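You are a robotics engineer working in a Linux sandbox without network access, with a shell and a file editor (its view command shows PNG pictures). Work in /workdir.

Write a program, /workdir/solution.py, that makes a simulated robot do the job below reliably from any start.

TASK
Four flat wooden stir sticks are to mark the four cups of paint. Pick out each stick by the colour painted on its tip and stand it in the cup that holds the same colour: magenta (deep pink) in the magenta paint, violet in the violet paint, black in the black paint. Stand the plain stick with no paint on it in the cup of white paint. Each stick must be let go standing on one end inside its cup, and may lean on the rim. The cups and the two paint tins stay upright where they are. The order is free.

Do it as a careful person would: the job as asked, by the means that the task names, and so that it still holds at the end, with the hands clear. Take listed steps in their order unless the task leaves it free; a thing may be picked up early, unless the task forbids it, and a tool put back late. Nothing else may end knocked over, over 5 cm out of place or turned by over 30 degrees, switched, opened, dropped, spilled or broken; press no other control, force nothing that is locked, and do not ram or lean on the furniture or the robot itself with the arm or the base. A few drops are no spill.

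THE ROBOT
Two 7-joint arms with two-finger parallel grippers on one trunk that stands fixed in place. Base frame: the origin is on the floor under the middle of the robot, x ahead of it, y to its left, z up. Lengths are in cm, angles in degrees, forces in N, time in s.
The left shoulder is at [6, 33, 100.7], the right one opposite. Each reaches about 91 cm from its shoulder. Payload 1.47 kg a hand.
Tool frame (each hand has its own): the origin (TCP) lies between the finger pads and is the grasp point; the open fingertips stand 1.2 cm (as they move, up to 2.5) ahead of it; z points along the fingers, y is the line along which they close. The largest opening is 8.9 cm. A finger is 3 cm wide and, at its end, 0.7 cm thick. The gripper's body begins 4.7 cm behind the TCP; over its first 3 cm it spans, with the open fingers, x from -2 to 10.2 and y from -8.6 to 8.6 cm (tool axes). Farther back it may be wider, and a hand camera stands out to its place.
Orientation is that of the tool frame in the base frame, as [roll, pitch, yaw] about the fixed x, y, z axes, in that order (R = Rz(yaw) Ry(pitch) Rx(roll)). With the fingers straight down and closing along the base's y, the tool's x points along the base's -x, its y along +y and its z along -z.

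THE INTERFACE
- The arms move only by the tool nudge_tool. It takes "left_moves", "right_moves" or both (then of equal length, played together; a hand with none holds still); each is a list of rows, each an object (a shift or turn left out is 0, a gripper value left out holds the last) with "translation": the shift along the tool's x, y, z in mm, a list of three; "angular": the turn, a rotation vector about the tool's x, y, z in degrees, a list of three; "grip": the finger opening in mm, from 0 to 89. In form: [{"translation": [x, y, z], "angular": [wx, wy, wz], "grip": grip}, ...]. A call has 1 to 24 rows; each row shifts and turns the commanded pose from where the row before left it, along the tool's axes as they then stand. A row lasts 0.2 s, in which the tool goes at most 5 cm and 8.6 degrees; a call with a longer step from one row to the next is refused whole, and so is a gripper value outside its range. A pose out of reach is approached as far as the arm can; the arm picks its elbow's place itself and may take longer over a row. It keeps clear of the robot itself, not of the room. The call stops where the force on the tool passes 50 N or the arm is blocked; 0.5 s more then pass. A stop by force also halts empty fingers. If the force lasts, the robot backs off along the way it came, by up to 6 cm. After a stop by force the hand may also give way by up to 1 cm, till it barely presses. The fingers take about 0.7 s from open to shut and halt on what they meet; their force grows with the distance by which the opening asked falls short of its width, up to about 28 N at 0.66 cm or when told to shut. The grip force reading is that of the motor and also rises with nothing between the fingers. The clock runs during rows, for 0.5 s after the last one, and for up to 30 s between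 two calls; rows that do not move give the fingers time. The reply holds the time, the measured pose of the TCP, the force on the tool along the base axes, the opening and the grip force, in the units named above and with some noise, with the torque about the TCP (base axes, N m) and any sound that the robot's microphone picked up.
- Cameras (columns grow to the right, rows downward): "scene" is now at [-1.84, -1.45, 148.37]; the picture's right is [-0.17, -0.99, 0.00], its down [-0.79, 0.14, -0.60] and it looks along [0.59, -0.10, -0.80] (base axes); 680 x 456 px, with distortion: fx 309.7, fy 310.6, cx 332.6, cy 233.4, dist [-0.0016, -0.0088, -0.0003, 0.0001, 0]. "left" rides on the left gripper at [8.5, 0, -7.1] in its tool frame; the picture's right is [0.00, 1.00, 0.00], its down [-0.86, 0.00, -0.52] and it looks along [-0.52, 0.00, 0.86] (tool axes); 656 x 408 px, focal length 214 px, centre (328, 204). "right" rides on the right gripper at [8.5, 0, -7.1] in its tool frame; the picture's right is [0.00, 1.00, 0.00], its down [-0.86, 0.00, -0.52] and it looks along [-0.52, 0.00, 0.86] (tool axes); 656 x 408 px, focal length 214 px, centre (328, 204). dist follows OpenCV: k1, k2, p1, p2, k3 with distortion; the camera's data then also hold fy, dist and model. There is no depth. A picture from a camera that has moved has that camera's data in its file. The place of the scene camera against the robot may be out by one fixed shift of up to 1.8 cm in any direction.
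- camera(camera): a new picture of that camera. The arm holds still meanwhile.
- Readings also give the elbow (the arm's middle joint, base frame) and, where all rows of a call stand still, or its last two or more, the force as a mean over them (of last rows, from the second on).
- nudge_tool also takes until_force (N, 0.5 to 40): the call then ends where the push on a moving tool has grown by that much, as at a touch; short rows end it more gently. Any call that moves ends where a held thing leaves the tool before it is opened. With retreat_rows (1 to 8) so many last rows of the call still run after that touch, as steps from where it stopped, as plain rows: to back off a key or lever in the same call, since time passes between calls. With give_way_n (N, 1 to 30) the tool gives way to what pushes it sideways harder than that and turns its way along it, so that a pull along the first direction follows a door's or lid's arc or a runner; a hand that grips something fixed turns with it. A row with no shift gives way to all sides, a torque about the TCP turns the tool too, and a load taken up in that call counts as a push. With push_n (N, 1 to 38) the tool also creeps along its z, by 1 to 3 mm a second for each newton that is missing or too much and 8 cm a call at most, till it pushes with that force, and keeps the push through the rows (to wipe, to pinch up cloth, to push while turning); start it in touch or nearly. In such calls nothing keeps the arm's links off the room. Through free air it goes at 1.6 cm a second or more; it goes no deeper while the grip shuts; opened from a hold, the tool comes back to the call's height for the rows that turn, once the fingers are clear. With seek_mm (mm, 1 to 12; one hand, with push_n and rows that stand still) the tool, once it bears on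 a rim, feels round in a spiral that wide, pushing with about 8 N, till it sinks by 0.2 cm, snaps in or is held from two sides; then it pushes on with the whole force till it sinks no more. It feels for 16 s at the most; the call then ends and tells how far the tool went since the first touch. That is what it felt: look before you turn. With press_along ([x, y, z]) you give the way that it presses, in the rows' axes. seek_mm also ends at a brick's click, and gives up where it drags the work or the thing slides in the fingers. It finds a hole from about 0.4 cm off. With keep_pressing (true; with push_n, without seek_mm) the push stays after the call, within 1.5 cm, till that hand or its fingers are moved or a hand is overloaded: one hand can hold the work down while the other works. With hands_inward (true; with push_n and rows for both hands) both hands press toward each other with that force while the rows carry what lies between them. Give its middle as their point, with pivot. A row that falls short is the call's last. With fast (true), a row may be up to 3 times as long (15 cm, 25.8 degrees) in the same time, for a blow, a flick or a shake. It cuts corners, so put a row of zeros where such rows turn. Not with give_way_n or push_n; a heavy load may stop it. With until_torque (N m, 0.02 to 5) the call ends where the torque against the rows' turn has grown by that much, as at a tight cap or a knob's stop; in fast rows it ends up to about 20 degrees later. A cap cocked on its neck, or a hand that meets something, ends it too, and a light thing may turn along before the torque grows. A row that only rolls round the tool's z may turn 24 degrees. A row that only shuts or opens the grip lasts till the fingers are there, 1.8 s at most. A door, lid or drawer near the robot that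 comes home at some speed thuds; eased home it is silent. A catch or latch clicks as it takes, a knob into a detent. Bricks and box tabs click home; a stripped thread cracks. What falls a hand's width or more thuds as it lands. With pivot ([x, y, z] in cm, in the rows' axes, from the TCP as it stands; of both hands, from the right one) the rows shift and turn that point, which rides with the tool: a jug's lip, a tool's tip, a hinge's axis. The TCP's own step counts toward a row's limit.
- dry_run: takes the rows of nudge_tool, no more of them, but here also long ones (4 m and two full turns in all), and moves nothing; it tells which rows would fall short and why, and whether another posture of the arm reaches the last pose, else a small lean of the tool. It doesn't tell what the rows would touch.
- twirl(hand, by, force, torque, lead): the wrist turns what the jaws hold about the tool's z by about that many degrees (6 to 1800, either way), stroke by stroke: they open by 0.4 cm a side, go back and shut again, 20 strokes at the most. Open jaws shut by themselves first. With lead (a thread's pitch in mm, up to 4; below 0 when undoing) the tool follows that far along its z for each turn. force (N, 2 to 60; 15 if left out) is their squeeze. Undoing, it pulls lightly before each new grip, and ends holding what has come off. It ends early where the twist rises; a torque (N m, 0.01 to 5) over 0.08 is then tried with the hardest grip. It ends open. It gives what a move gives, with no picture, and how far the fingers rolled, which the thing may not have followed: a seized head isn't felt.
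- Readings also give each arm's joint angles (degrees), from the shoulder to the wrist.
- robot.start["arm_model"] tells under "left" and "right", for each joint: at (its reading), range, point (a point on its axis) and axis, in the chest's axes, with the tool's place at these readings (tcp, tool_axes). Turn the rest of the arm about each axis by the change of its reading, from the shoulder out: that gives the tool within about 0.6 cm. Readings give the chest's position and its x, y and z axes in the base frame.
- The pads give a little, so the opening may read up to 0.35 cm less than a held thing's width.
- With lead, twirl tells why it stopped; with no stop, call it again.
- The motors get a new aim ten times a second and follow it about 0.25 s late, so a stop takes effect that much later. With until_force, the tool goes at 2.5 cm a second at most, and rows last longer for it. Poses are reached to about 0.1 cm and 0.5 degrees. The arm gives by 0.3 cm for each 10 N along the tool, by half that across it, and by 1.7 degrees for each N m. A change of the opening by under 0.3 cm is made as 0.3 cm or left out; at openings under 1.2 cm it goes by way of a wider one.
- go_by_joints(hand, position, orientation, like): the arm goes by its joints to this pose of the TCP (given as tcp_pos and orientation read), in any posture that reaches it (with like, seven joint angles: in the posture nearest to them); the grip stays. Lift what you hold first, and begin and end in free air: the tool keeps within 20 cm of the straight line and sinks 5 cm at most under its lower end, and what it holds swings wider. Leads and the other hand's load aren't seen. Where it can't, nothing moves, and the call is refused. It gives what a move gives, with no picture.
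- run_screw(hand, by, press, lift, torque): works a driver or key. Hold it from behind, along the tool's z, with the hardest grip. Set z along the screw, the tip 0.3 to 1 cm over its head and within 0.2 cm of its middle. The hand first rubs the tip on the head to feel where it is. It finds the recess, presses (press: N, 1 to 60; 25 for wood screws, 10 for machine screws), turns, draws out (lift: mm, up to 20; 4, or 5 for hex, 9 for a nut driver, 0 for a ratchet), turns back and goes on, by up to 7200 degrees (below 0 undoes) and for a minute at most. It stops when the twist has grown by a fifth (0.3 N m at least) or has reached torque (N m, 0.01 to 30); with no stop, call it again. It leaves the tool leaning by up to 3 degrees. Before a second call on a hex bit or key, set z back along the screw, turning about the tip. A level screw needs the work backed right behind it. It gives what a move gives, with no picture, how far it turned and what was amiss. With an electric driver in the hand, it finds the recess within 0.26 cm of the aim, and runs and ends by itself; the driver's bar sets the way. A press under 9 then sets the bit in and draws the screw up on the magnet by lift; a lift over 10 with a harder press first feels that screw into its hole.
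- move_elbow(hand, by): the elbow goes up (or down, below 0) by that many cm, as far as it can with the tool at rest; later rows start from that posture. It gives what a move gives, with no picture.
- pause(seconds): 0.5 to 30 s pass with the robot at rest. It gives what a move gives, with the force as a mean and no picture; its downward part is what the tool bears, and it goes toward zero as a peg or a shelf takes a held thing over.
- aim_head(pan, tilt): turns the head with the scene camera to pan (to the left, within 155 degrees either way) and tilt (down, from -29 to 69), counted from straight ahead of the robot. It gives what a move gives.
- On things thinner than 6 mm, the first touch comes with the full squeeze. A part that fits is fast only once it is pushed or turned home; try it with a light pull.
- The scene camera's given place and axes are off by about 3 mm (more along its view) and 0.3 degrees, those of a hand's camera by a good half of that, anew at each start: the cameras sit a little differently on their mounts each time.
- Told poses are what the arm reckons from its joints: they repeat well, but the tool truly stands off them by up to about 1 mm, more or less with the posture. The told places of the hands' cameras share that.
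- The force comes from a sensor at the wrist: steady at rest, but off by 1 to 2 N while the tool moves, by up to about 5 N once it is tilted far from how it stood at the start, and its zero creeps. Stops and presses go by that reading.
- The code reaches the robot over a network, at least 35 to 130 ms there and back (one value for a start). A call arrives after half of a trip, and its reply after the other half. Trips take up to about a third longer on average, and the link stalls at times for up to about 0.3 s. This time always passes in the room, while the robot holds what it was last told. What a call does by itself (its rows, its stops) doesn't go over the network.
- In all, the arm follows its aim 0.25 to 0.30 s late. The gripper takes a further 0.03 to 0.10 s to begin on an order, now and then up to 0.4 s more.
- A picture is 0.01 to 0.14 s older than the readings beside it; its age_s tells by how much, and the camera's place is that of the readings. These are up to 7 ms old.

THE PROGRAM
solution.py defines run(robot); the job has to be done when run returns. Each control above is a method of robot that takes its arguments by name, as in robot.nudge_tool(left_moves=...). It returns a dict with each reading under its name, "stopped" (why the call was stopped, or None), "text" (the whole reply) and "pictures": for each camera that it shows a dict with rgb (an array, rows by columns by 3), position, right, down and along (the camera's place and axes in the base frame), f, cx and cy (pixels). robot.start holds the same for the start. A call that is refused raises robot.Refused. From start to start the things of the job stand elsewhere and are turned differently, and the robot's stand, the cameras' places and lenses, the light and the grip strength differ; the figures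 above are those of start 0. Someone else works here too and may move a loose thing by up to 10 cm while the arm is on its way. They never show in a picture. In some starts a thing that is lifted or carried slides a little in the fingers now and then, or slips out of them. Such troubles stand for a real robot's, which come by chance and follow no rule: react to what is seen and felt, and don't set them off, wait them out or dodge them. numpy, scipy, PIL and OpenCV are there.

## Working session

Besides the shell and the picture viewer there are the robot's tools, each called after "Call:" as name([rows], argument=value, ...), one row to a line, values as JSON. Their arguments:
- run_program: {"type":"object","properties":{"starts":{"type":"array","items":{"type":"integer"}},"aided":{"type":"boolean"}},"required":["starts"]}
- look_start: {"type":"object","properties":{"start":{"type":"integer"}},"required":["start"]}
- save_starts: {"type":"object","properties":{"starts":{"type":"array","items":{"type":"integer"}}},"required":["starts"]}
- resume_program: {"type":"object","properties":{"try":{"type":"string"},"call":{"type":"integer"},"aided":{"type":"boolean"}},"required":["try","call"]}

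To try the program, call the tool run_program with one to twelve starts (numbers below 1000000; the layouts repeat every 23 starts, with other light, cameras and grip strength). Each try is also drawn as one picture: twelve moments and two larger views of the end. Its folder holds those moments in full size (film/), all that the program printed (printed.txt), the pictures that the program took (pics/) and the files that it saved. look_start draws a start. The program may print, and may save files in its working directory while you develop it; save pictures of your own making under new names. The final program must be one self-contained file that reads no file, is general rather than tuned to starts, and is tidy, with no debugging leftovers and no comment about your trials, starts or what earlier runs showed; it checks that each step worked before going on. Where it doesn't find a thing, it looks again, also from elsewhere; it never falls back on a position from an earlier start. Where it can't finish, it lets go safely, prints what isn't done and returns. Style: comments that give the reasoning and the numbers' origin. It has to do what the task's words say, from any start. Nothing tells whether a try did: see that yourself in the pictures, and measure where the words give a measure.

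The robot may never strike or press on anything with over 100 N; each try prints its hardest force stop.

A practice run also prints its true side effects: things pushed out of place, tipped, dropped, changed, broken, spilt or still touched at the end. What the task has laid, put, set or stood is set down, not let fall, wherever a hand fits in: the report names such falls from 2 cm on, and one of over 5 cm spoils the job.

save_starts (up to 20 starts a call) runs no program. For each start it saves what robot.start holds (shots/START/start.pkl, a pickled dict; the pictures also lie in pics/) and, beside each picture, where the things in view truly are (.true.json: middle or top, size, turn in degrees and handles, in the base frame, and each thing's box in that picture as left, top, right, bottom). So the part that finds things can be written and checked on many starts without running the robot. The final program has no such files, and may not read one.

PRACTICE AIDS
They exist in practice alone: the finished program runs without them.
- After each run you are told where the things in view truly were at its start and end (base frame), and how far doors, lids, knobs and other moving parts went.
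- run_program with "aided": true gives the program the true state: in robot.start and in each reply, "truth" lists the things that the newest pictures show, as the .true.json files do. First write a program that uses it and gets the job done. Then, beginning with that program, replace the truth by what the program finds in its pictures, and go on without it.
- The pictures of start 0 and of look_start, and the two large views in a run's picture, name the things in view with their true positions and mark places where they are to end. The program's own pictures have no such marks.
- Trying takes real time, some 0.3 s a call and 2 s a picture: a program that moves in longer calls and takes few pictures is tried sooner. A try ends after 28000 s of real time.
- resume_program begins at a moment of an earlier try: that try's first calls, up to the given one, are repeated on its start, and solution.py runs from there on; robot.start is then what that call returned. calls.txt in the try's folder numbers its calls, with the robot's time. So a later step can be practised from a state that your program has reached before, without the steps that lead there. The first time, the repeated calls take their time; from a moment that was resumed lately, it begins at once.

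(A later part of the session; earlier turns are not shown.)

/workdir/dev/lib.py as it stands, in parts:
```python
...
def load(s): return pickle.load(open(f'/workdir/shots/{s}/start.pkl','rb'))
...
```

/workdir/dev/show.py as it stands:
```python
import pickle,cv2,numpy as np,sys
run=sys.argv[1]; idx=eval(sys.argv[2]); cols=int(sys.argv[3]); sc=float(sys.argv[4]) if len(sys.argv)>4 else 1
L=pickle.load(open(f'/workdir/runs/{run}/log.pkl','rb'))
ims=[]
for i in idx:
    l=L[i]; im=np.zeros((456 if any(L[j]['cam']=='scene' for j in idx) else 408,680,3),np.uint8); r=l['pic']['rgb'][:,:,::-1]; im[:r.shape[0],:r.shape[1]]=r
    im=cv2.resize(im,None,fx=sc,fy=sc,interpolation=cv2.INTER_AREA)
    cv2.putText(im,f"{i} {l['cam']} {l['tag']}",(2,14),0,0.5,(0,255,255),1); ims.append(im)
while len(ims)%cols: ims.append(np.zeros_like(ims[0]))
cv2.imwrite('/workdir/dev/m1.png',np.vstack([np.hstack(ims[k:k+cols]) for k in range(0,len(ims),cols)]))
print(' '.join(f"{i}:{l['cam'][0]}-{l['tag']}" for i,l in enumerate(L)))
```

```bash
cd /workdir; grep -v '^$' runs/010_start4/printed.txt | sed 's/array//g' | cut -c1-175 | sed 's/ q=.*//' | head -120
```

```text
SURVEY 3 table 76.4 tins [ 55. -48.] [57.  23.4] cups ('black', ([50. , -6.2]), 3.0) ('violet', ([ 45.4, -17.2]), 2.5) ('magenta', ([46.2,  7.2]), 2.5) ('white', ([ 48.4, -30.
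     magenta sc 0.83 c [56.48 24.83 87.98] yaw 0.2 rise 0.2  ERR [-0.22  0.13  0.08] true yaw 0.0 tilt 0
     violet sc 0.81 c [ 55.02 -47.07  87.55] yaw -0.7 rise -0.9  ERR [ 0.32  0.23 -0.35] true yaw 0.0 tilt 0
     black sc 0.86 c [56.96 20.78 88.08] yaw 0.0 rise 0.5  ERR [-0.04  0.08  0.18] true yaw 0.0 tilt 0
     white sc 0.81 c [ 55.23 -51.05  87.7 ] yaw 179.2 rise 1.4  ERR [ 0.23  0.25 -0.2 ] true yaw 0.0 tilt 0
  azimuth right 0
GRASP violet right Grasp(end=-1, slant=46, inset=1.8, deep=True, opening=3.3)
  stick 4 violet sc 0.72 c [ 54.75 -47.04  87.54] yaw 0.4 rise 0.0  ERR [ 0.05  0.26 -0.36] true yaw 0.0 tilt 0
  stick 5 violet sc 0.84 c [ 54.73 -47.01  87.59] yaw 0.7 rise 0.0  ERR [ 0.03  0.29 -0.31] true yaw 0.0 tilt 0
  azimuth right 0
  held 6 tool [ 5.68 -0.    6.16] slant 46.7 violet sc 0.59 c [ 47.57 -17.13  98.55] yaw -0.5 rise -56.7  ERR [-0.03  0.17  0.05] true yaw -3.0 tilt 58
  cup 6 violet [ 45.3 -17.2  76.4] ERR [0.1 0.1]
  held 7 tool [5.05 0.03 7.77] slant 25.5 violet sc 0.82 c [ 46.39 -17.23  89.7 ] yaw -4.2 rise -78.6  ERR [-1.11  0.17 -1.5 ] true yaw -3.0 tilt 58
  cup 7 violet [ 45.3 -17.2  76.4] ERR [0.1 0.1]
  cup 8 violet [ 45.3 -17.2  76.4] ERR [0.1 0.1]
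   t=71.5 right move step 0.05 touch 1.0->False at [ 36.74 -16.99  89.34] err [-0.22  0.12  0.02] az 0 pitch 83
  cup 9 violet [ 45.  -17.1  76.4] ERR [0.  0.1]
STOOD 10 violet sc 0.79 c [ 43.14 -16.85  83.74] yaw -0.8 rise -55.6  ERR [-0.76  0.25  0.54] true yaw 0.0 tilt 0
  azimuth left 0
GRASP black left Grasp(end=-1, slant=46, inset=1.8, deep=True, opening=3.3)
  stick 11 black sc 0.86 c [56.94 20.78 88.08] yaw 0.3 rise 0.0  ERR [-0.06  0.08  0.18] true yaw 0.0 tilt 0
  stick 12 black sc 0.85 c [56.93 20.75 88.08] yaw -0.0 rise 0.0  ERR [-0.07  0.05  0.18] true yaw 0.0 tilt 0
  azimuth left 0
  held 13 tool [5.34 0.01 8.22] slant 25.8 black sc 0.79 c [51.46 -6.21 96.59] yaw 0.1 rise -77.7  ERR [-0.54  0.09 -1.41] true yaw -1.0 tilt 58
  cup 13 black [50.2 -5.9 76.4] ERR [0.2 0.2]
  held 14 tool [ 5.33 -0.02  7.91] slant 26.1 black sc 0.83 c [52.28 -5.82 91.46] yaw -1.1 rise -57.5  ERR [-0.02  0.08 -1.34] true yaw -1.0 tilt 38
  cup 14 black [50.1 -5.8 76.4] ERR [0.1 0.3]
  cup 15 black [50.  -5.9 76.4] ERR [0.  0.2]
   t=123.2 left move step 0.05 touch 1.0->False at [41.24 -5.88 89.46] err [-0.2   0.   -0.04] az 0 pitch 84
  cup 16 black [49.8 -6.  76.4] ERR [0.1 0.1]
STOOD 17 black sc 0.75 c [47.35 -5.82 82.7 ] yaw 0.2 rise -51.8  ERR [-0.95  0.08 -0.5 ] true yaw 0.0 tilt 0
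  azimuth right 0
GRASP white right Grasp(end=1, slant=50, inset=4.0, deep=False, opening=3.3)
  stick 18 white sc 0.82 c [ 55.18 -51.06  87.72] yaw -179.8 rise 0.0  ERR [ 0.18  0.24 -0.18] true yaw 0.0 tilt 0
  stick 19 white sc 0.84 c [ 55.12 -51.12  87.83] yaw -179.5 rise 0.0  ERR [ 0.12  0.18 -0.07] true yaw 0.0 tilt 0
   t=151.1 right move step 0.05 touch 3.0->True at [ 51.28 -51.19  90.57] err [ 0.1  -0.04  0.79] az 0 pitch 50
  azimuth right 0
  held 20 tool [1.36 0.06 4.84] slant 47.5 white sc 0.78 c [ 50.57 -29.98 100.96] yaw 178.9 rise 59.9  ERR [ 0.27  0.12 -0.44] true yaw -3.0 tilt 58
  cup 20 white [ 48.4 -30.1  76.4] ERR [0.2 0.3]
  held 21 tool [1.44 0.04 4.91] slant 46.1 white sc 0.76 c [ 50.56 -30.07  91.04] yaw 178.2 rise 59.0  ERR [ 0.36  0.13 -0.56] true yaw -3.0 tilt 55
  cup 21 white [ 48.5 -30.2  76.4] ERR [0.3 0.2]
  cup 22 white [ 48.3 -30.3  76.4] ERR [0.1 0.1]
   t=179.4 right move step 0.05 touch 1.0->False at [ 45.6  -30.27  87.36] err [-0.08 -0.07  0.02] az 0 pitch 104
   ! measure_cup the cup of white paint is not where it was pic 23
   ! stand the cup of white paint is not where it was pic 23
Looking again: the cup of white paint is not where it was.
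SURVEY 27 table 76.4 tins [ 55.  -48.4] [57.  23.2] cups ('black', ([49.8, -6. ]), 3.0) ('violet', ([ 45. , -17.1]), 2.5) ('magenta', ([46.2,  7. ]), 2.5) ('white', ([ 48.4, -
     magenta sc 0.83 c [56.46 24.83 87.94] yaw -0.2 rise 0.4  ERR [-0.24  0.13  0.04] true yaw 0.0 tilt 0
     violet sc 0.66 c [ 43.68 -16.98  83.39] yaw -0.2 rise 0.8  ERR [-0.22  0.12  0.19] true yaw 0.0 tilt 0
     black sc 0.83 c [48.18 -5.73 83.34] yaw 0.2 rise 0.1  ERR [-0.12  0.17  0.14] true yaw 0.0 tilt 0
  azimuth right 0
  held 28 tool [ 1.69 -0.02  4.86] slant 41.8 white sc 0.71 c [ 50.75 -29.87 100.82] yaw 176.8 rise 61.7  ERR [ 0.65  0.13 -0.48] true yaw -3.0 tilt 54
  cup 28 white [ 48.3 -30.1  76.4] ERR [0.1 0.3]
  held 29 tool [ 1.71 -0.05  4.81] slant 42.7 white sc 0.70 c [ 50.48 -30.01  91.17] yaw 177.6 rise 56.7  ERR [ 0.68  0.19 -0.43] true yaw -3.0 tilt 50
  cup 29 white [ 48.5 -30.2  76.4] ERR [0.3 0.2]
  cup 30 white [ 48.3 -30.2  76.4] ERR [0.1 0.2]
   t=227.6 right move step 0.05 touch 1.0->False at [ 45.2  -30.19  87.25] err [ 0.11 -0.04 -0.01] az 0 pitch 100
  cup 31 white [ 48.2 -30.2  76.4] ERR [0.1 0.2]
STOOD 32 white sc 0.71 c [ 46.09 -30.15  83.13] yaw -3.8 rise -54.8  ERR [0.59 0.15 0.73] true yaw -1.0 tilt 51
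  azimuth left 0
GRASP magenta left Grasp(end=-1, slant=46, inset=1.8, deep=True, opening=3.3)
  stick 33 magenta sc 0.84 c [56.44 24.86 87.84] yaw 0.4 rise 0.0  ERR [-0.26  0.16 -0.06] true yaw 0.0 tilt 0
  stick 34 magenta sc 0.86 c [56.5  24.82 87.93] yaw 0.6 rise 0.0  ERR [-0.2   0.12  0.03] true yaw 0.0 tilt 0
  azimuth left 0
  held 35 tool [5.84 0.04 6.58] slant 46.6 magenta sc 0.60 c [48.44  6.85 98.2 ] yaw -1.0 rise -56.7  ERR [-0.06  0.05 -0.  ] true yaw -3.0 tilt 57
  cup 35 magenta [46.4  7.  76.4] ERR [0.4 0. ]
  held 36 tool [5.72 0.08 6.62] slant 47.6 magenta sc 0.62 c [48.39  7.02 91.12] yaw -0.9 rise -56.7  ERR [-0.11  0.02 -0.08] true yaw -2.0 tilt 58
  cup 36 magenta [46.3  7.  76.4] ERR [0.3 0. ]
  cup 37 magenta [46.2  7.1 76.4] ERR [0.2 0.1]
   t=276.5 left move step 0.05 touch 1.0->True at [39.96  7.27 90.64] err [-0.06  0.05  0.53] az 0 pitch 105
  cup 38 magenta [46.2  7.  76.4] ERR [0.2 0. ]
STOOD 39 magenta sc 0.76 c [43.81  7.18 82.77] yaw -1.7 rise -51.6  ERR [0.21 0.08 0.37] true yaw -2.0 tilt 52
  azimuth right 0
GRASP black right Grasp(end=-1, slant=46, inset=1.8, deep=True, opening=3.3)
  stick 40 black sc 0.83 c [48.21 -5.69 83.38] yaw 0.5 rise 0.0  ERR [-0.09  0.21  0.18] true yaw 0.0 tilt 0
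  stick 41 black sc 0.86 c [48.27 -5.55 83.39] yaw 0.6 rise 0.0  ERR [-0.03  0.35  0.19] true yaw 0.0 tilt 0
  azimuth right 0
  held 42 tool [5.24 0.04 8.03] slant 28.5 black sc 0.74 c [51.17 -6.07 96.87] yaw -4.5 rise -75.2  ERR [-0.73  0.13 -1.43] true yaw -4.0 tilt 57
  cup 42 black [49.9 -5.8 76.4] ERR [0.2 0.3]
  held 43 tool [5.37 0.04 8.3 ] slant 27.6 black sc 0.84 c [52.19 -5.75 90.95] yaw -2.3 rise -58.1  ERR [-0.21  0.15 -1.95] true yaw -2.0 tilt 39
  cup 43 black [49.9 -5.8 76.4] ERR [0.2 0.3]
  cup 44 black [49.8 -5.9 76.4] ERR [0.1 0.2]
   t=333.8 right move step 0.05 touch 1.0->False at [41.5  -5.74 90.1 ] err [0.14 0.02 0.07] az 0 pitch 85
  cup 45 black [49.6 -6.  76.4] ERR [-0.   0.2]
STOOD 46 black sc 0.76 c [47.63 -5.71 83.37] yaw -1.1 rise -55.7  ERR [-0.87  0.19  0.17] true yaw -1.0 tilt 0
  azimuth right 0
GRASP violet right Grasp(end=-1, slant=46, inset=1.8, deep=True, opening=3.3)
  stick 47 violet sc 0.71 c [ 43.65 -16.88  83.39] yaw -0.0 rise 0.0  ERR [-0.25  0.22  0.19] true yaw 0.0 tilt 0
  stick 48 violet sc 0.85 c [ 43.77 -16.8   83.13] yaw 0.0 rise 0.0  ERR [-0.13  0.3  -0.07] true yaw 0.0 tilt 0
  azimuth right 0
  held 49 tool [ 5.79 -0.02  6.83] slant 46.0 violet sc 0.76 c [ 47.2  -17.05  97.88] yaw -0.2 rise -57.5  ERR [-0.2   0.25 -0.42] true yaw -3.0 tilt 58
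  cup 49 violet [ 45.  -17.1  76.4] ERR [0.  0.1]
  held 50 tool [5.16 0.01 8.33] slant 25.9 violet sc 0.83 c [ 46.06 -17.1   89.92] yaw -4.3 rise -77.6  ERR [-1.14  0.2  -1.78] true yaw -3.0 tilt 58
  cup 50 violet [ 45.1 -17.1  76.4] ERR [0.1 0.1]
  cup 51 violet [ 45.  -17.1  76.4] ERR [0.  0.1]
   t=386.6 right move step 0.05 touch 1.0->True at [ 36.53 -16.99  91.75] err [-0.    0.02  1.85] az 0 pitch 83
  cup 52 violet [ 44.9 -17.1  76.4] ERR [0.  0.1]
STOOD 53 violet sc 0.79 c [ 42.93 -16.95  83.74] yaw -1.3 rise -54.7  ERR [-0.67  0.25  0.54] true yaw -1.0 tilt 0
SURVEY 57 table 76.4 tins [ 55.2 -48.6] [57.  23.2] cups ('black', ([49.8, -6.2]), 3.0) ('violet', ([ 44.9, -17.1]), 2.5) ('magenta', ([46.2,  7. ]), 2.5) ('white', ([ 48.2, -
     white sc 0.73 c [ 45.54 -30.07  82.68] yaw -0.5 rise -51.7  ERR [0.04 0.23 0.28] true yaw -1.0 tilt 51
     magenta sc 0.69 c [43.7   7.2  82.51] yaw -2.3 rise -51.4  ERR [0.1  0.1  0.11] true yaw -2.0 tilt 52
     violet sc 0.80 c [ 43.41 -17.05  83.36] yaw -0.5 rise 0.7  ERR [-0.19  0.15  0.16] true yaw -1.0 tilt 0
     black sc 0.83 c [48.41 -5.76 83.38] yaw -0.6 rise -0.0  ERR [-0.09  0.14  0.18] true yaw -1.0 tilt 0
  azimuth right 0
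GRASP violet right Grasp(end=-1, slant=46, inset=1.8, deep=True, opening=3.3)
  stick 58 violet sc 0.80 c [ 43.3  -16.97  83.39] yaw -0.6 rise 0.0  ERR [-0.3   0.23  0.19] true yaw -1.0 tilt 0
  stick 59 violet sc 0.86 c [ 43.39 -16.86  83.12] yaw -0.6 rise 0.0  ERR [-0.21  0.34 -0.08] true yaw -1.0 tilt 0
  azimuth right 0
  held 60 tool [5.23 0.11 8.24] slant 25.4 violet sc 0.82 c [ 46.18 -17.13  96.63] yaw -5.3 rise -78.2  ERR [-1.02  0.17 -1.67] true yaw -4.0 tilt 58
  cup 60 violet [ 45.  -17.1  76.4] ERR [0.1 0.1]
  held 61 tool [5.15 0.15 7.89] slant 25.9 violet sc 0.84 c [ 46.96 -17.09  91.58] yaw -3.1 rise -56.9  ERR [-0.54  0.11 -1.62] true yaw -3.0 tilt 37
  cup 61 violet [ 44.9 -17.2  76.4] ERR [0. 0.]
  cup 62 violet [ 45.  -17.2  76.4] ERR [0.1 0. ]
   t=459.9 right move step 0.05 touch 1.0->True at [ 36.55 -16.89  90.84] err [-0.04  0.04  1.38] az 0 pitch 83
  cup 63 violet [ 44.8 -17.1  76.4] ERR [0.  0.1]
STOOD 64 violet sc 0.79 c [ 43.   -16.79  83.74] yaw -2.5 rise -56.1  ERR [-0.8   0.21  0.54] true yaw -1.0 tilt 0
  azimuth right 0
GRASP black right Grasp(end=-1, slant=46, inset=1.8, deep=True, opening=3.3)
  stick 65 black sc 0.83 c [48.41 -5.73 83.37] yaw -0.8 rise 0.0  ERR [-0.09  0.17  0.17] true yaw -1.0 tilt 0
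  stick 66 black sc 0.85 c [48.45 -5.6  83.4 ] yaw -0.4 rise 0.0  ERR [-0.05  0.3   0.2 ] true yaw -1.0 tilt 0
```

```bash
cd /workdir; python dev/show.py 010_start4 "[6,7,13,14,9,10]" 2 1 >/dev/null; grep -n -i "stopped\|force" runs/010_start4/calls.txt | grep -v until_force | head; grep -h "  held" runs/010_*/printed.txt | awk '{for(i=1;i<=NF;i++) if($i=="slant") print int($(i+1)/4)*4}' | sort -n | uniq -c; head -5 runs/010_start4/calls.txt
```

```text
      2 20
     43 24
     26 28
      5 32
      1 36
     15 40
     63 44
     20 48
      1 52
1 3.7 s go_by_joints
2 7.2 s go_by_joints
3 9.3 s nudge_tool
4 9.4 s camera
5 11.5 s nudge_tool
```

View /workdir/dev/m1.png

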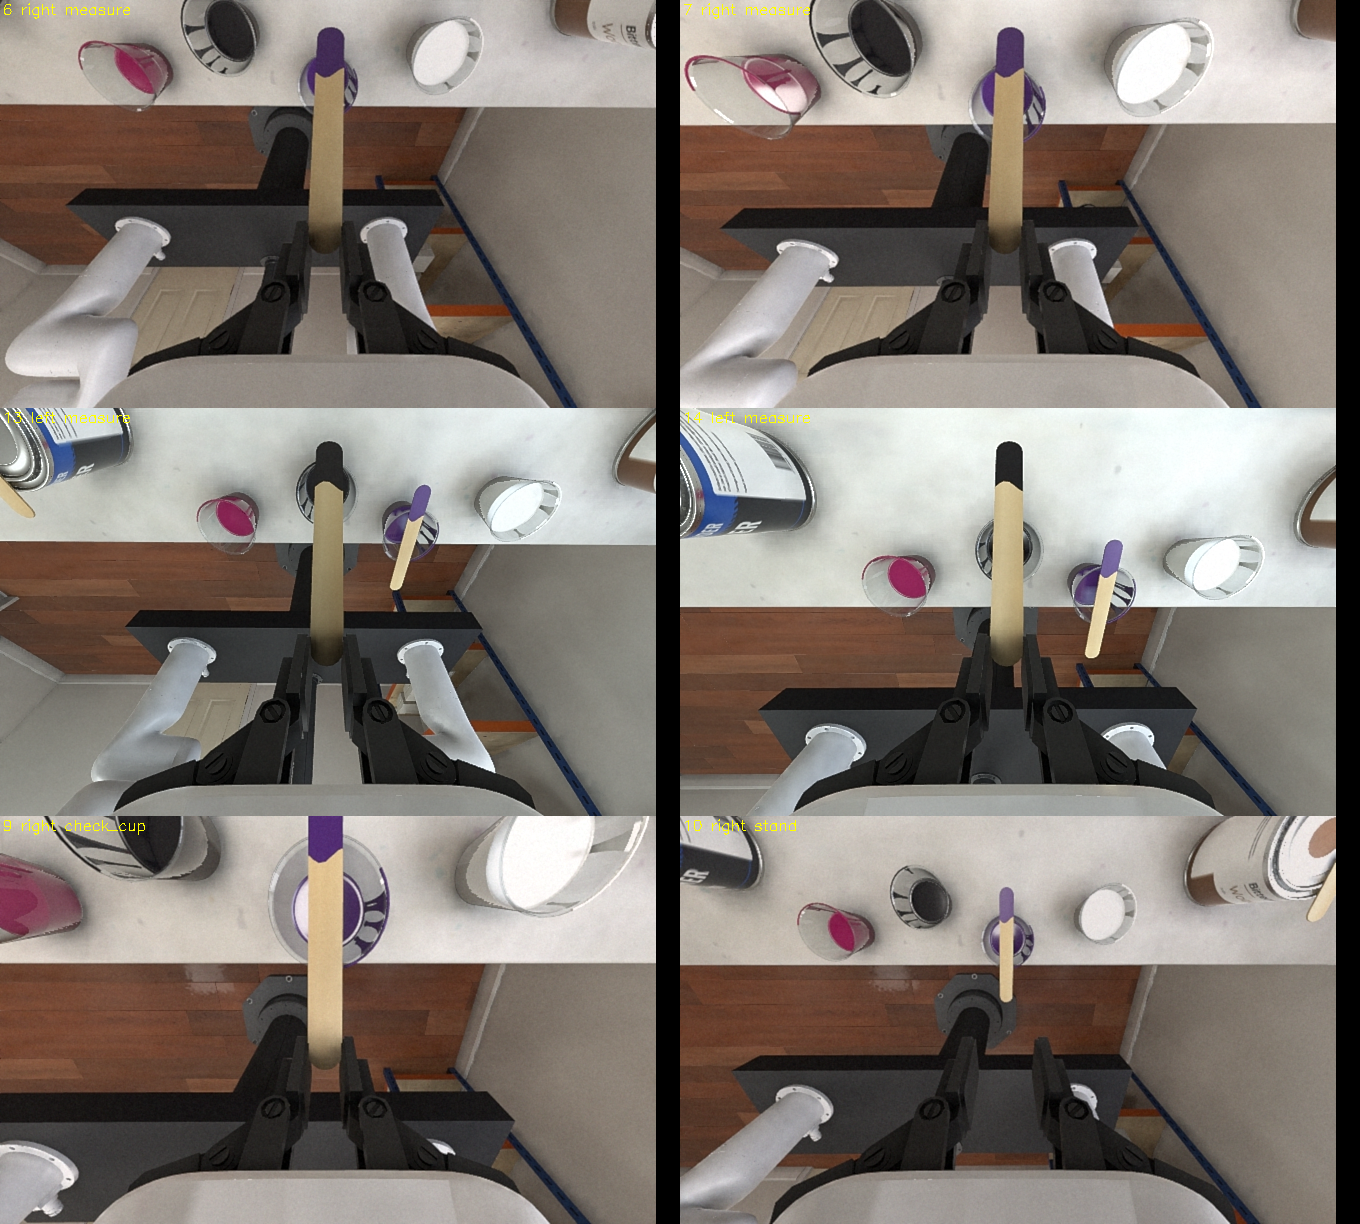

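```bash
cd /workdir; grep -v '^$' runs/010_start11/printed.txt | sed 's/array//g' | grep -v "^  cup\|azimuth\|^SURVEY" | cut -c1-150 | sed 's/ q=.*//' | head -64; echo; grep -v '^$' runs/010_start2/printed.txt | sed 's/array//g' | grep -v "^  cup\|azimuth\|^SURVEY" | cut -c1-150 | sed 's/ q=.*//' | head -30 | tail -25
```

```text
     magenta sc 0.81 c [56.55 25.97 88.16] yaw -0.1 rise 0.7  ERR [-0.15 -0.13  0.26] true yaw 0.0 tilt 0
     violet sc 0.81 c [ 54.79 -45.92  87.75] yaw -0.8 rise -0.8  ERR [ 0.09 -0.02 -0.15] true yaw 0.0 tilt 0
     black sc 0.85 c [57.04 21.95 88.18] yaw 0.4 rise -0.8  ERR [ 0.04 -0.15  0.28] true yaw 0.0 tilt 0
     white sc 0.83 c [ 55.07 -49.83  87.88] yaw -0.7 rise -1.1  ERR [ 0.07  0.07 -0.02] true yaw 0.0 tilt 0
GRASP violet right Grasp(end=-1, slant=46, inset=1.8, deep=True, opening=3.3)
  stick 4 violet sc 0.79 c [ 54.55 -45.86  87.75] yaw 0.5 rise 0.0  ERR [-0.15  0.04 -0.15] true yaw 0.0 tilt 0
  stick 5 violet sc 0.84 c [ 54.63 -45.81  87.72] yaw 0.5 rise 0.0  ERR [-0.07  0.09 -0.18] true yaw 0.0 tilt 0
  held 6 tool [ 3.9  -0.02  7.64] slant 25.4 violet sc 0.75 c [ 55.32 -13.8   97.65] yaw -0.1 rise -78.3  ERR [-1.48 -0.   -0.25] true yaw 0.0 tilt 66
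  held 7 tool [ 4.   -0.03  7.82] slant 24.8 violet sc 0.79 c [ 57.53 -13.68  91.28] yaw 0.9 rise -58.2  ERR [-1.17  0.02 -0.92] true yaw 1.0 tilt 45
   t=62.0 right move step 0.05 touch 1.0->True at [ 47.87 -13.84  91.63] err [0.06 0.01 1.99] az 0 pitch 82
STOOD 10 violet sc 0.74 c [ 53.81 -13.67  82.98] yaw 2.0 rise -57.4  ERR [-1.29  0.03 -0.22] true yaw 1.0 tilt 0
GRASP black left Grasp(end=-1, slant=46, inset=1.8, deep=True, opening=3.3)
  stick 11 black sc 0.85 c [56.98 21.97 88.18] yaw 0.4 rise 0.0  ERR [-0.02 -0.13  0.28] true yaw 0.0 tilt 0
  stick 12 black sc 0.85 c [56.89 22.   88.25] yaw -0.0 rise 0.0  ERR [-0.11 -0.1   0.35] true yaw 0.0 tilt 0
   ! move stopped in row 3 (left hand): the held thing left the tool; the commanded pose is now the measured one pic 12
Looking again: stopped in row 3 (left hand): the held thing left the tool; the commanded pose is now the measured one.
     magenta sc 0.83 c [56.55 26.   88.28] yaw 0.4 rise -0.4  ERR [-0.15 -0.1   0.38] true yaw 0.0 tilt 0
     white sc 0.83 c [ 55.08 -49.83  87.83] yaw -0.5 rise -0.3  ERR [ 0.08  0.07 -0.07] true yaw 0.0 tilt 0
     violet sc 0.74 c [ 54.84 -13.75  83.58] yaw 1.3 rise 0.2  ERR [-0.26 -0.05  0.38] true yaw 1.0 tilt 0
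     black sc 0.85 c [56.82 21.99 88.24] yaw 0.2 rise 0.5  ERR [ 0.02 -0.11  0.34] true yaw 0.0 tilt 0
   ! choose_grasp no grasp on the white stick has room and reach pic 16
Looking again: no grasp on the white stick has room and reach.
     magenta sc 0.82 c [56.51 26.05 88.09] yaw 0.1 rise 0.4  ERR [-0.19 -0.05  0.19] true yaw 0.0 tilt 0
     white sc 0.81 c [ 55.   -49.87  87.75] yaw -0.3 rise -0.1  ERR [ 0.    0.03 -0.15] true yaw 0.0 tilt 0
     violet sc 0.75 c [ 54.84 -13.75  83.53] yaw 1.2 rise -0.0  ERR [-0.26 -0.05  0.33] true yaw 1.0 tilt 0
     black sc 0.84 c [56.79 21.99 88.22] yaw 0.5 rise -0.2  ERR [-0.01 -0.11  0.32] true yaw 0.0 tilt 0
GRASP magenta left Grasp(end=-1, slant=46, inset=1.8, deep=True, opening=3.3)
  stick 21 magenta sc 0.84 c [56.48 26.05 88.09] yaw 0.2 rise 0.0  ERR [-0.22 -0.05  0.19] true yaw 0.0 tilt 0
  stick 22 magenta sc 0.76 c [56.48 26.05 88.23] yaw -0.0 rise 0.0  ERR [-0.22 -0.05  0.33] true yaw 0.0 tilt 0
  held 23 tool [ 6.45 -0.02  7.75] slant 41.1 magenta sc 0.66 c [48.75  8.64 97.02] yaw 1.0 rise -62.5  ERR [ 0.65 -0.06 -0.98] true yaw 1.0 tilt 58
  held 24 tool [4.82 0.05 7.89] slant 26.4 magenta sc 0.79 c [47.11  8.47 91.48] yaw 1.4 rise -72.2  ERR [-0.89 -0.13 -0.92] true yaw 1.0 tilt 53
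   t=165.3 left move step 0.05 touch 1.0->False at [38.41  8.64 89.81] err [0.22 0.02 0.05] az 0 pitch 84
STOOD 27 magenta sc 0.79 c [44.5   8.59 83.93] yaw 0.2 rise -56.2  ERR [-0.8  -0.11  0.73] true yaw 0.0 tilt 0
GRASP black left Grasp(end=-1, slant=46, inset=1.8, deep=True, opening=3.3)
  stick 28 black sc 0.85 c [56.78 21.97 88.25] yaw 0.5 rise 0.0  ERR [-0.02 -0.13  0.35] true yaw 0.0 tilt 0
  stick 29 black sc 0.85 c [56.79 22.04 88.19] yaw 0.5 rise 0.0  ERR [-0.01 -0.06  0.29] true yaw 0.0 tilt 0
   ! move stopped in row 5 (left hand): the held thing left the tool; the commanded pose is now the measured one pic 29
Looking again: stopped in row 5 (left hand): the held thing left the tool; the commanded pose is now the measured one.
     white sc 0.83 c [ 55.07 -49.86  87.8 ] yaw -0.2 rise -0.3  ERR [ 0.07  0.04 -0.1 ] true yaw 0.0 tilt 0
     violet sc 0.77 c [ 54.85 -13.76  83.57] yaw 1.2 rise 0.1  ERR [-0.25 -0.06  0.37] true yaw 1.0 tilt 0
     magenta sc 0.76 c [45.15  8.66 83.48] yaw -0.1 rise 0.6  ERR [-0.15 -0.04  0.28] true yaw 0.0 tilt 0
     black sc 0.84 c [56.39 21.72 88.2 ] yaw -4.9 rise -0.2  ERR [-0.01 -0.08  0.3 ] true yaw -5.0 tilt 0
   ! choose_grasp no grasp on the white stick has room and reach pic 33
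Looking again: no grasp on the white stick has room and reach.
     white sc 0.83 c [ 55.06 -49.84  87.82] yaw -0.1 rise 0.1  ERR [ 0.06  0.06 -0.08] true yaw 0.0 tilt 0
     violet sc 0.73 c [ 54.84 -13.74  83.6 ] yaw 1.1 rise 0.1  ERR [-0.26 -0.04  0.4 ] true yaw 1.0 tilt 0
     magenta sc 0.84 c [45.07  8.64 83.48] yaw -0.1 rise 0.8  ERR [-0.23 -0.06  0.28] true yaw 0.0 tilt 0
     black sc 0.83 c [56.39 21.68 88.22] yaw -4.6 rise -0.1  ERR [-0.01 -0.12  0.32] true yaw -5.0 tilt 0
GRASP magenta left Grasp(end=-1, slant=46, inset=1.8, deep=True, opening=3.3)
  stick 38 magenta sc 0.81 c [45.07  8.6  83.55] yaw 0.1 rise 0.0  ERR [-0.23 -0.1   0.35] true yaw 0.0 tilt 0
  stick 39 magenta sc 0.82 c [45.01  8.61 83.48] yaw -0.0 rise 0.0  ERR [-0.29 -0.09  0.28] true yaw 0.0 tilt 0
  held 40 tool [ 6.02 -0.13  7.47] slant 44.3 magenta sc 0.62 c [48.41  8.76 97.43] yaw 3.2 rise -59.0  ERR [ 0.21 -0.04 -0.67] true yaw 2.0 tilt 57
  held 41 tool [ 5.6  -0.12  6.42] slant 47.3 magenta sc 0.67 c [48.38  8.21 92.52] yaw 2.1 rise -54.5  ERR [ 0.08 -0.09  0.42] true yaw 2.0 tilt 56
   t=268.6 left move step 0.05 touch 1.0->True at [40.16  8.3  90.85] err [-0.08 -0.07  0.79] az 0 pitch 105
STOOD 44 magenta sc 0.76 c [44.14  8.42 82.96] yaw -0.9 rise -52.2  ERR [ 0.44 -0.08  0.56] true yaw 2.0 tilt 52
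GRASP violet right Grasp(end=-1, slant=46, inset=1.8, deep=True, opening=3.3)
  stick 45 violet sc 0.72 c [ 54.85 -13.73  83.5 ] yaw 1.5 rise 0.0  ERR [-0.25 -0.03  0.3 ] true yaw 1.0 tilt 0
  stick 46 violet sc 0.84 c [ 54.92 -13.62  83.13] yaw 1.7 rise 0.0  ERR [-0.18  0.08 -0.07] true yaw 1.0 tilt 0
  held 47 tool [ 4.32 -0.01  7.31] slant 30.3 violet sc 0.75 c [ 55.81 -13.74  97.89] yaw 0.2 rise -73.6  ERR [-1.59 -0.04 -0.51] true yaw 0.0 tilt 59
  held 48 tool [4.45 0.01 7.65] slant 29.6 violet sc 0.83 c [ 57.62 -13.77  91.05] yaw 1.5 rise -58.0  ERR [-1.28 -0.07 -1.25] true yaw 0.0 tilt 43
   t=315.8 right move step 0.05 touch 1.0->True at [ 47.93 -13.83  91.7 ] err [0.04 0.   1.85] az 0 pitch 87
STOOD 51 violet sc 0.74 c [ 53.88 -13.7   82.7 ] yaw 2.0 rise -56.2  ERR [-1.02 -0.   -0.5 ] true yaw 1.0 tilt 0
GRASP black left Grasp(end=-1, slant=46, inset=1.8, deep=True, opening=3.3)
  stick 52 black sc 0.84 c [56.28 21.7  88.24] yaw -4.5 rise 0.0  ERR [-0.12 -0.1   0.34] true yaw -5.0 tilt 0

  stick 4 black sc 0.85 c [51.76 37.47 87.95] yaw 0.2 rise 0.0  ERR [-0.14 -0.03  0.05] true yaw 0.0 tilt 0
  stick 5 black sc 0.86 c [51.81 37.45 87.94] yaw 0.1 rise 0.0  ERR [-0.09 -0.05  0.04] true yaw 0.0 tilt 0
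   ! move stopped in row 6 (left hand): the held thing left the tool; the commanded pose is now the measured one pic 5
Looking again: stopped in row 6 (left hand): the held thing left the tool; the commanded pose is now the measured one.
     magenta sc 0.85 c [51.2  41.47 87.88] yaw 0.2 rise 0.1  ERR [-0.4  -0.03 -0.02] true yaw 0.0 tilt 0
     violet sc 0.70 c [ 49.3  -30.58  87.98] yaw 1.1 rise 2.0  ERR [-0.3  -0.08  0.08] true yaw 0.0 tilt 0
     white sc 0.53 c [ 49.96 -34.68  88.05] yaw 0.7 rise -2.0  ERR [ 0.06 -0.18  0.15] true yaw 0.0 tilt 0
     black sc 0.84 c [51.52 37.08 87.88] yaw -6.9 rise -1.0  ERR [-0.08 -0.02 -0.02] true yaw -8.0 tilt 0
GRASP violet right Grasp(end=-1, slant=46, inset=1.8, deep=True, opening=3.3)
   ! measure_stick the violet stick is not where it was pic 10
Looking again: the violet stick is not where it was.
     magenta sc 0.84 c [51.22 41.54 87.82] yaw 0.1 rise 0.8  ERR [-0.38  0.04 -0.08] true yaw 0.0 tilt 0
     violet sc 0.63 c [ 49.32 -30.55  87.93] yaw 0.7 rise 1.7  ERR [-0.28 -0.05  0.03] true yaw 0.0 tilt 0
     black sc 0.84 c [51.51 37.12 87.87] yaw -7.5 rise -0.2  ERR [-0.09  0.02 -0.03] true yaw -8.0 tilt 0
     white sc 0.51 c [ 49.82 -34.68  87.97] yaw -179.5 rise -0.8  ERR [-0.08 -0.18  0.07] true yaw 0.0 tilt 0
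GRASP white right Grasp(end=1, slant=46, inset=1.8, deep=True, opening=3.3)
  stick 15 white sc 0.57 c [ 49.85 -34.67  87.96] yaw -179.7 rise 0.0  ERR [-0.05 -0.17  0.06] true yaw 0.0 tilt 0
  stick 16 white sc 0.80 c [ 49.96 -34.59  87.97] yaw 179.9 rise 0.0  ERR [ 0.06 -0.09  0.07] true yaw 0.0 tilt 0
  held 17 tool [ 5.65 -0.06  6.03] slant 46.1 white sc 0.80 c [ 46.84 -18.49  98.74] yaw -179.4 rise 57.5  ERR [0.14 0.01 0.34] true yaw 2.0 tilt 57
  held 18 tool [ 5.13 -0.05  4.81] slant 49.6 white sc 0.81 c [ 46.41 -18.73  92.39] yaw -179.7 rise 53.8  ERR [-0.19 -0.03  1.59] true yaw 1.0 tilt 5
   t=128.6 right move step 0.05 touch 1.0->True at [ 38.76 -18.7   90.43] err [ 0.03 -0.02  2.1 ] az 0 pitch 107
STOOD 21 white sc 0.73 c [ 42.69 -18.7   82.67] yaw -0.0 rise -52.4  ERR [ 0.09 -0.1   0.27] true yaw 1.0 tilt 52
GRASP magenta left Grasp(end=-1, slant=46, inset=1.8, deep=True, opening=2.6)
  stick 22 magenta sc 0.85 c [51.2  41.5  87.92] yaw 0.4 rise 0.0  ERR [-0.4  -0.    0.02] true yaw 0.0 tilt 0
  stick 23 magenta sc 0.85 c [51.34 41.5  87.83] yaw 0.4 rise 0.0  ERR [-0.26  0.   -0.07] true yaw 0.0 tilt 0
```

```bash
cd /workdir; grep -h "touch 3.0->True\|touch 3.0->" runs/010_start4/printed.txt | cut -c1-230; grep -v " s [a-z_]*$" runs/010_start4/calls.txt | head; grep -h "^GRASP" runs/010_*/printed.txt | cut -d' ' -f2,4- | sort | uniq -c; for s in 1 2 3 4 5 6 7 8 9 10 11 25; do grep -A4 "^SURVEY 3 " runs/010_start$s/printed.txt | python -c "
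import sys,re
L=sys.stdin.read().split('\n'); t=float(L[0].split()[3]); z=[float(re.search(r'c \[(.*?)\]',l).group(1).split()[2]) for l in L[1:5]]
print($s,t,'%.2f'%(sum(z)/4-11.9),z)"; done
```

```text
   t=151.1 right move step 0.05 touch 3.0->True at [ 51.28 -51.19  90.57] err [ 0.1  -0.04  0.79] az 0 pitch 50 q=[ 52 -20 -76 151  18  -2 -48] el=[4.59, -43.09, 128.68] F=[-0.3, -0.2, 0.5] w=3.28
     26 black Grasp(end=-1, slant=46, inset=1.8, deep=True, opening=3.3)
      1 magenta Grasp(end=-1, slant=46, inset=1.8, deep=True, opening=2.6)
     24 magenta Grasp(end=-1, slant=46, inset=1.8, deep=True, opening=3.3)
      1 violet Grasp(end=-1, slant=46, inset=1.8, deep=True, opening=2.6)
     27 violet Grasp(end=-1, slant=46, inset=1.8, deep=True, opening=3.3)
      1 violet Grasp(end=-1, slant=50, inset=1.8, deep=True, opening=3.3)
      6 white Grasp(end=-1, slant=46, inset=1.8, deep=True, opening=3.3)
      4 white Grasp(end=1, slant=46, inset=1.8, deep=True, opening=3.3)
      2 white Grasp(end=1, slant=50, inset=4.0, deep=False, opening=3.3)
1 75.8 75.74 [87.64, 87.51, 87.74, 87.66]
2 76.4 76.07 [87.92, 87.98, 87.92, 88.06]
3 76.2 76.19 [88.2, 87.94, 88.12, 88.09]
4 76.4 75.93 [87.98, 87.55, 88.08, 87.7]
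5 76.4 75.92 [88.03, 87.56, 88.06, 87.64]
6 76.2 75.85 [87.96, 87.49, 87.81, 87.76]
7 76.2 75.77 [87.62, 87.59, 87.76, 87.69]
8 76.2 75.75 [87.73, 87.44, 87.72, 87.73]
9 75.8 75.55 [87.32, 87.41, 87.39, 87.68]
10 76.0 75.64 [87.62, 87.38, 87.59, 87.56]
11 76.6 76.09 [88.16, 87.75, 88.18, 87.88]
25 76.2 75.79 [87.73, 87.7, 87.64, 87.7]
```

```bash
cd /workdir; grep -v '^$' runs/010_start11/printed.txt | sed 's/array//g' | grep -v "^  cup\|azimuth\|^SURVEY\|^     [a-z]" | cut -c1-150 | sed 's/ q=.*//' | tail -n +42 | grep -v "  stick" | cut -c1-135 | head -50; python - <<'E'
import pickle
for s in (11,2,4,1,3,5):
    L=pickle.load(open(f'/workdir/runs/010_start{s}/log.pkl','rb'))
    print(s,[(l['cam'][0],l['read'][l['cam']+'_width'],l['read'][l['cam']+'_grasp_force']) for l in L if l['tag']=='measure'][::2][:8])
E
```

```text
STOOD 51 violet sc 0.74 c [ 53.88 -13.7   82.7 ] yaw 2.0 rise -56.2  ERR [-1.02 -0.   -0.5 ] true yaw 1.0 tilt 0
GRASP black left Grasp(end=-1, slant=46, inset=1.8, deep=True, opening=3.3)
   ! move stopped in row 3 (left hand): the held thing left the tool; the commanded pose is now the measured one pic 53
Looking again: stopped in row 3 (left hand): the held thing left the tool; the commanded pose is now the measured one.
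   ! move stopped in row 1 (left hand): the held thing left the tool; the commanded pose is now the measured one pic 53
While withdrawing: stopped in row 1 (left hand): the held thing left the tool; the commanded pose is now the measured one.
GRASP white right Grasp(end=-1, slant=46, inset=1.8, deep=True, opening=3.3)
  held 60 tool [5.41 0.05 6.88] slant 41.6 white sc 0.78 c [ 48.77 -28.19  98.05] yaw 1.3 rise -62.1  ERR [ 0.07 -0.09 -0.25] true yaw 
  held 61 tool [ 5.32 -0.    6.7 ] slant 41.6 white sc 0.79 c [ 49.26 -28.55  91.7 ] yaw 0.5 rise -57.3  ERR [ 0.06 -0.05 -0.1 ] true y
   t=405.3 right move step 0.05 touch 1.0->True at [ 40.49 -28.32  90.08] err [0.06 0.03 0.2 ] az 0 pitch 99
STOOD 64 white sc 0.72 c [ 44.57 -28.32  82.87] yaw -0.9 rise -52.1  ERR [ 0.17 -0.02  0.47] true yaw 0.0 tilt 52
GRASP violet right Grasp(end=-1, slant=46, inset=1.8, deep=True, opening=3.3)
  held 67 tool [5.79 0.06 6.62] slant 47.0 violet sc 0.64 c [ 57.25 -13.82  98.41] yaw 1.4 rise -56.2  ERR [-0.15 -0.02 -0.19] true yaw
  held 68 tool [4.55 0.11 7.3 ] slant 31.2 violet sc 0.74 c [ 56.07 -13.84  91.04] yaw -1.7 rise -73.2  ERR [-1.53 -0.04 -0.56] true ya
   t=451.4 right move step 0.05 touch 1.0->True at [ 47.97 -13.73  91.5 ] err [0.06 0.03 1.88] az 0 pitch 89
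STOOD 71 violet sc 0.74 c [ 53.82 -13.62  82.89] yaw 0.4 rise -58.3  ERR [-1.08  0.08 -0.31] true yaw 0.0 tilt 0
GRASP black left Grasp(end=-1, slant=46, inset=1.8, deep=True, opening=3.3)
  held 74 tool [5.2  0.04 8.16] slant 24.2 black sc 0.72 c [51.55 -3.71 96.92] yaw 1.7 rise -79.3  ERR [-0.35 -0.11 -1.08] true yaw 1.0
  held 75 tool [5.17 0.07 7.82] slant 24.1 black sc 0.84 c [52.43 -3.56 91.74] yaw 0.9 rise -57.6  ERR [ 0.03 -0.16 -0.96] true yaw 0.0
   t=503.4 left move step 0.05 touch 1.0->False at [41.53 -3.48 89.37] err [-0.03 -0.02 -0.04] az 0 pitch 82
STOOD 78 black sc 0.75 c [47.63 -3.52 82.93] yaw -0.2 rise -51.8  ERR [-0.97 -0.12 -0.27] true yaw 0.0 tilt 0
GRASP violet right Grasp(end=-1, slant=46, inset=1.8, deep=True, opening=3.3)
  held 85 tool [5.69 0.02 6.72] slant 46.4 violet sc 0.76 c [ 57.12 -13.79  98.38] yaw 1.3 rise -57.1  ERR [-0.18  0.11 -0.22] true yaw
  held 86 tool [4.36 0.1  7.64] slant 31.6 violet sc 0.74 c [ 55.8  -13.8   90.77] yaw -2.1 rise -72.0  ERR [-1.7   0.   -0.83] true ya
   t=570.0 right move step 0.05 touch 1.0->True at [ 48.09 -13.65  91.88] err [0.06 0.01 1.89] az 0 pitch 89
STOOD 89 violet sc 0.74 c [ 53.84 -13.58  82.87] yaw -0.0 rise -58.6  ERR [-1.06  0.02 -0.33] true yaw 1.0 tilt 0
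GRASP black right Grasp(end=-1, slant=46, inset=1.8, deep=True, opening=3.3)
  held 92 tool [ 5.37 -0.04  8.21] slant 25.6 black sc 0.76 c [51.43 -3.49 96.85] yaw 5.2 rise -77.9  ERR [-0.57  0.01 -1.45] true yaw 
  held 93 tool [ 5.34 -0.12  7.84] slant 25.9 black sc 0.84 c [52.29 -3.49 91.65] yaw 1.8 rise -57.1  ERR [-0.01  0.01 -1.35] true yaw 
   t=618.3 right move step 0.05 touch 1.0->True at [41.4  -3.59 91.41] err [-0.02 -0.08  1.8 ] az 0 pitch 83
STOOD 96 black sc 0.76 c [47.51 -3.42 82.9 ] yaw 2.0 rise -51.7  ERR [-0.79  0.08 -0.3 ] true yaw 1.0 tilt 0
GRASP violet right Grasp(end=-1, slant=46, inset=1.8, deep=True, opening=3.3)
  held 103 tool [4.65 0.   7.27] slant 29.7 violet sc 0.78 c [ 55.9  -13.79  97.84] yaw 1.4 rise -74.3  ERR [-1.4   0.01 -0.56] true ya
  held 104 tool [ 4.69 -0.04  7.21] slant 29.6 violet sc 0.83 c [ 57.34 -13.79  91.6 ] yaw 0.9 rise -57.3  ERR [-1.16  0.01 -0.9 ] true
   t=688.2 right move step 0.05 touch 1.0->True at [ 47.7  -13.9   90.66] err [ 0.13 -0.01  1.28] az 0 pitch 87
STOOD 107 violet sc 0.74 c [ 53.61 -13.77  83.01] yaw 0.4 rise -57.4  ERR [-0.99  0.03 -0.19] true yaw 1.0 tilt 0
GRASP black right Grasp(end=-1, slant=46, inset=1.8, deep=True, opening=3.3)
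  held 110 tool [ 5.03 -0.06  8.07] slant 24.6 black sc 0.73 c [51.1  -3.27 97.15] yaw -2.3 rise -78.9  ERR [-0.7   0.13 -0.95] true ya
  held 111 tool [ 5.05 -0.03  8.14] slant 24.3 black sc 0.84 c [52.22 -3.31 91.31] yaw -0.1 rise -57.8  ERR [-0.18 -0.01 -1.29] true ya
   t=739.4 right move step 0.05 touch 1.0->True at [41.33 -3.23 90.84] err [-0.03  0.08  1.07] az 0 pitch 82
STOOD 114 black sc 0.76 c [47.44 -3.15 82.9 ] yaw -0.8 rise -52.2  ERR [-0.86  0.05 -0.3 ] true yaw -1.0 tilt 0
GRASP violet right Grasp(end=-1, slant=46, inset=1.8, deep=True, opening=3.3)
  held 121 tool [5.87 0.09 6.7 ] slant 46.5 violet sc 0.77 c [ 57.23 -13.88  98.26] yaw -0.6 rise -56.7  ERR [-0.17  0.02 -0.14] true y
  held 122 tool [4.72 0.2  7.37] slant 29.9 violet sc 0.79 c [ 56.   -13.82  90.99] yaw -2.9 rise -74.2  ERR [-1.4  -0.02 -0.61] true y
   t=806.0 right move step 0.05 touch 1.0->True at [ 47.49 -13.66  91.47] err [ 0.02 -0.02  1.89] az 0 pitch 87
STOOD 125 violet sc 0.74 c [ 53.51 -13.62  82.96] yaw -0.8 rise -57.6  ERR [-1.09  0.08 -0.24] true yaw 0.0 tilt 0
Not done: no stick was seen to stand in the violet or the black paint.
REAL 1051 s
11 [('r', 1.8, 27.7), ('l', 1.8, 28.7), ('l', 1.8, 27.8), ('r', 1.8, 27.7), ('r', 1.8, 28.1), ('r', 1.8, 27.6), ('l', 1.8, 28.0), ('r', 1.8, 28.1)]
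2 [('r', 1.81, 27.6), ('l', 1.81, 28.2), ('l', 1.81, 27.9), ('r', 1.81, 28.6), ('l', 1.81, 28.0), ('r', 1.81, 27.8), ('l', 1.81, 27.7), ('r', 1.81, 27.5)]
4 [('r', 1.8, 28.1), ('l', 1.8, 28.1), ('r', 1.8, 28.1), ('r', 1.8, 27.9), ('l', 1.8, 28.1), ('r', 1.8, 28.1), ('r', 1.8, 27.9), ('r', 1.8, 28.1)]
1 [('l', 1.81, 22.5), ('r', 1.81, 23.1), ('l', 1.81, 23.0), ('r', 1.81, 22.6), ('l', 1.81, 23.1), ('l', 1.81, 22.5)]
3 [('l', 1.8, 27.9), ('r', 1.8, 28.2), ('l', 1.8, 27.7), ('r', 1.8, 27.9), ('l', 1.8, 27.6), ('l', 1.8, 28.3), ('l', 1.8, 27.8)]
5 [('r', 1.8, 27.5), ('l', 1.8, 28.3), ('r', 1.8, 27.3), ('l', 1.8, 28.2), ('l', 1.8, 27.3), ('r', 1.8, 28.0)]
```

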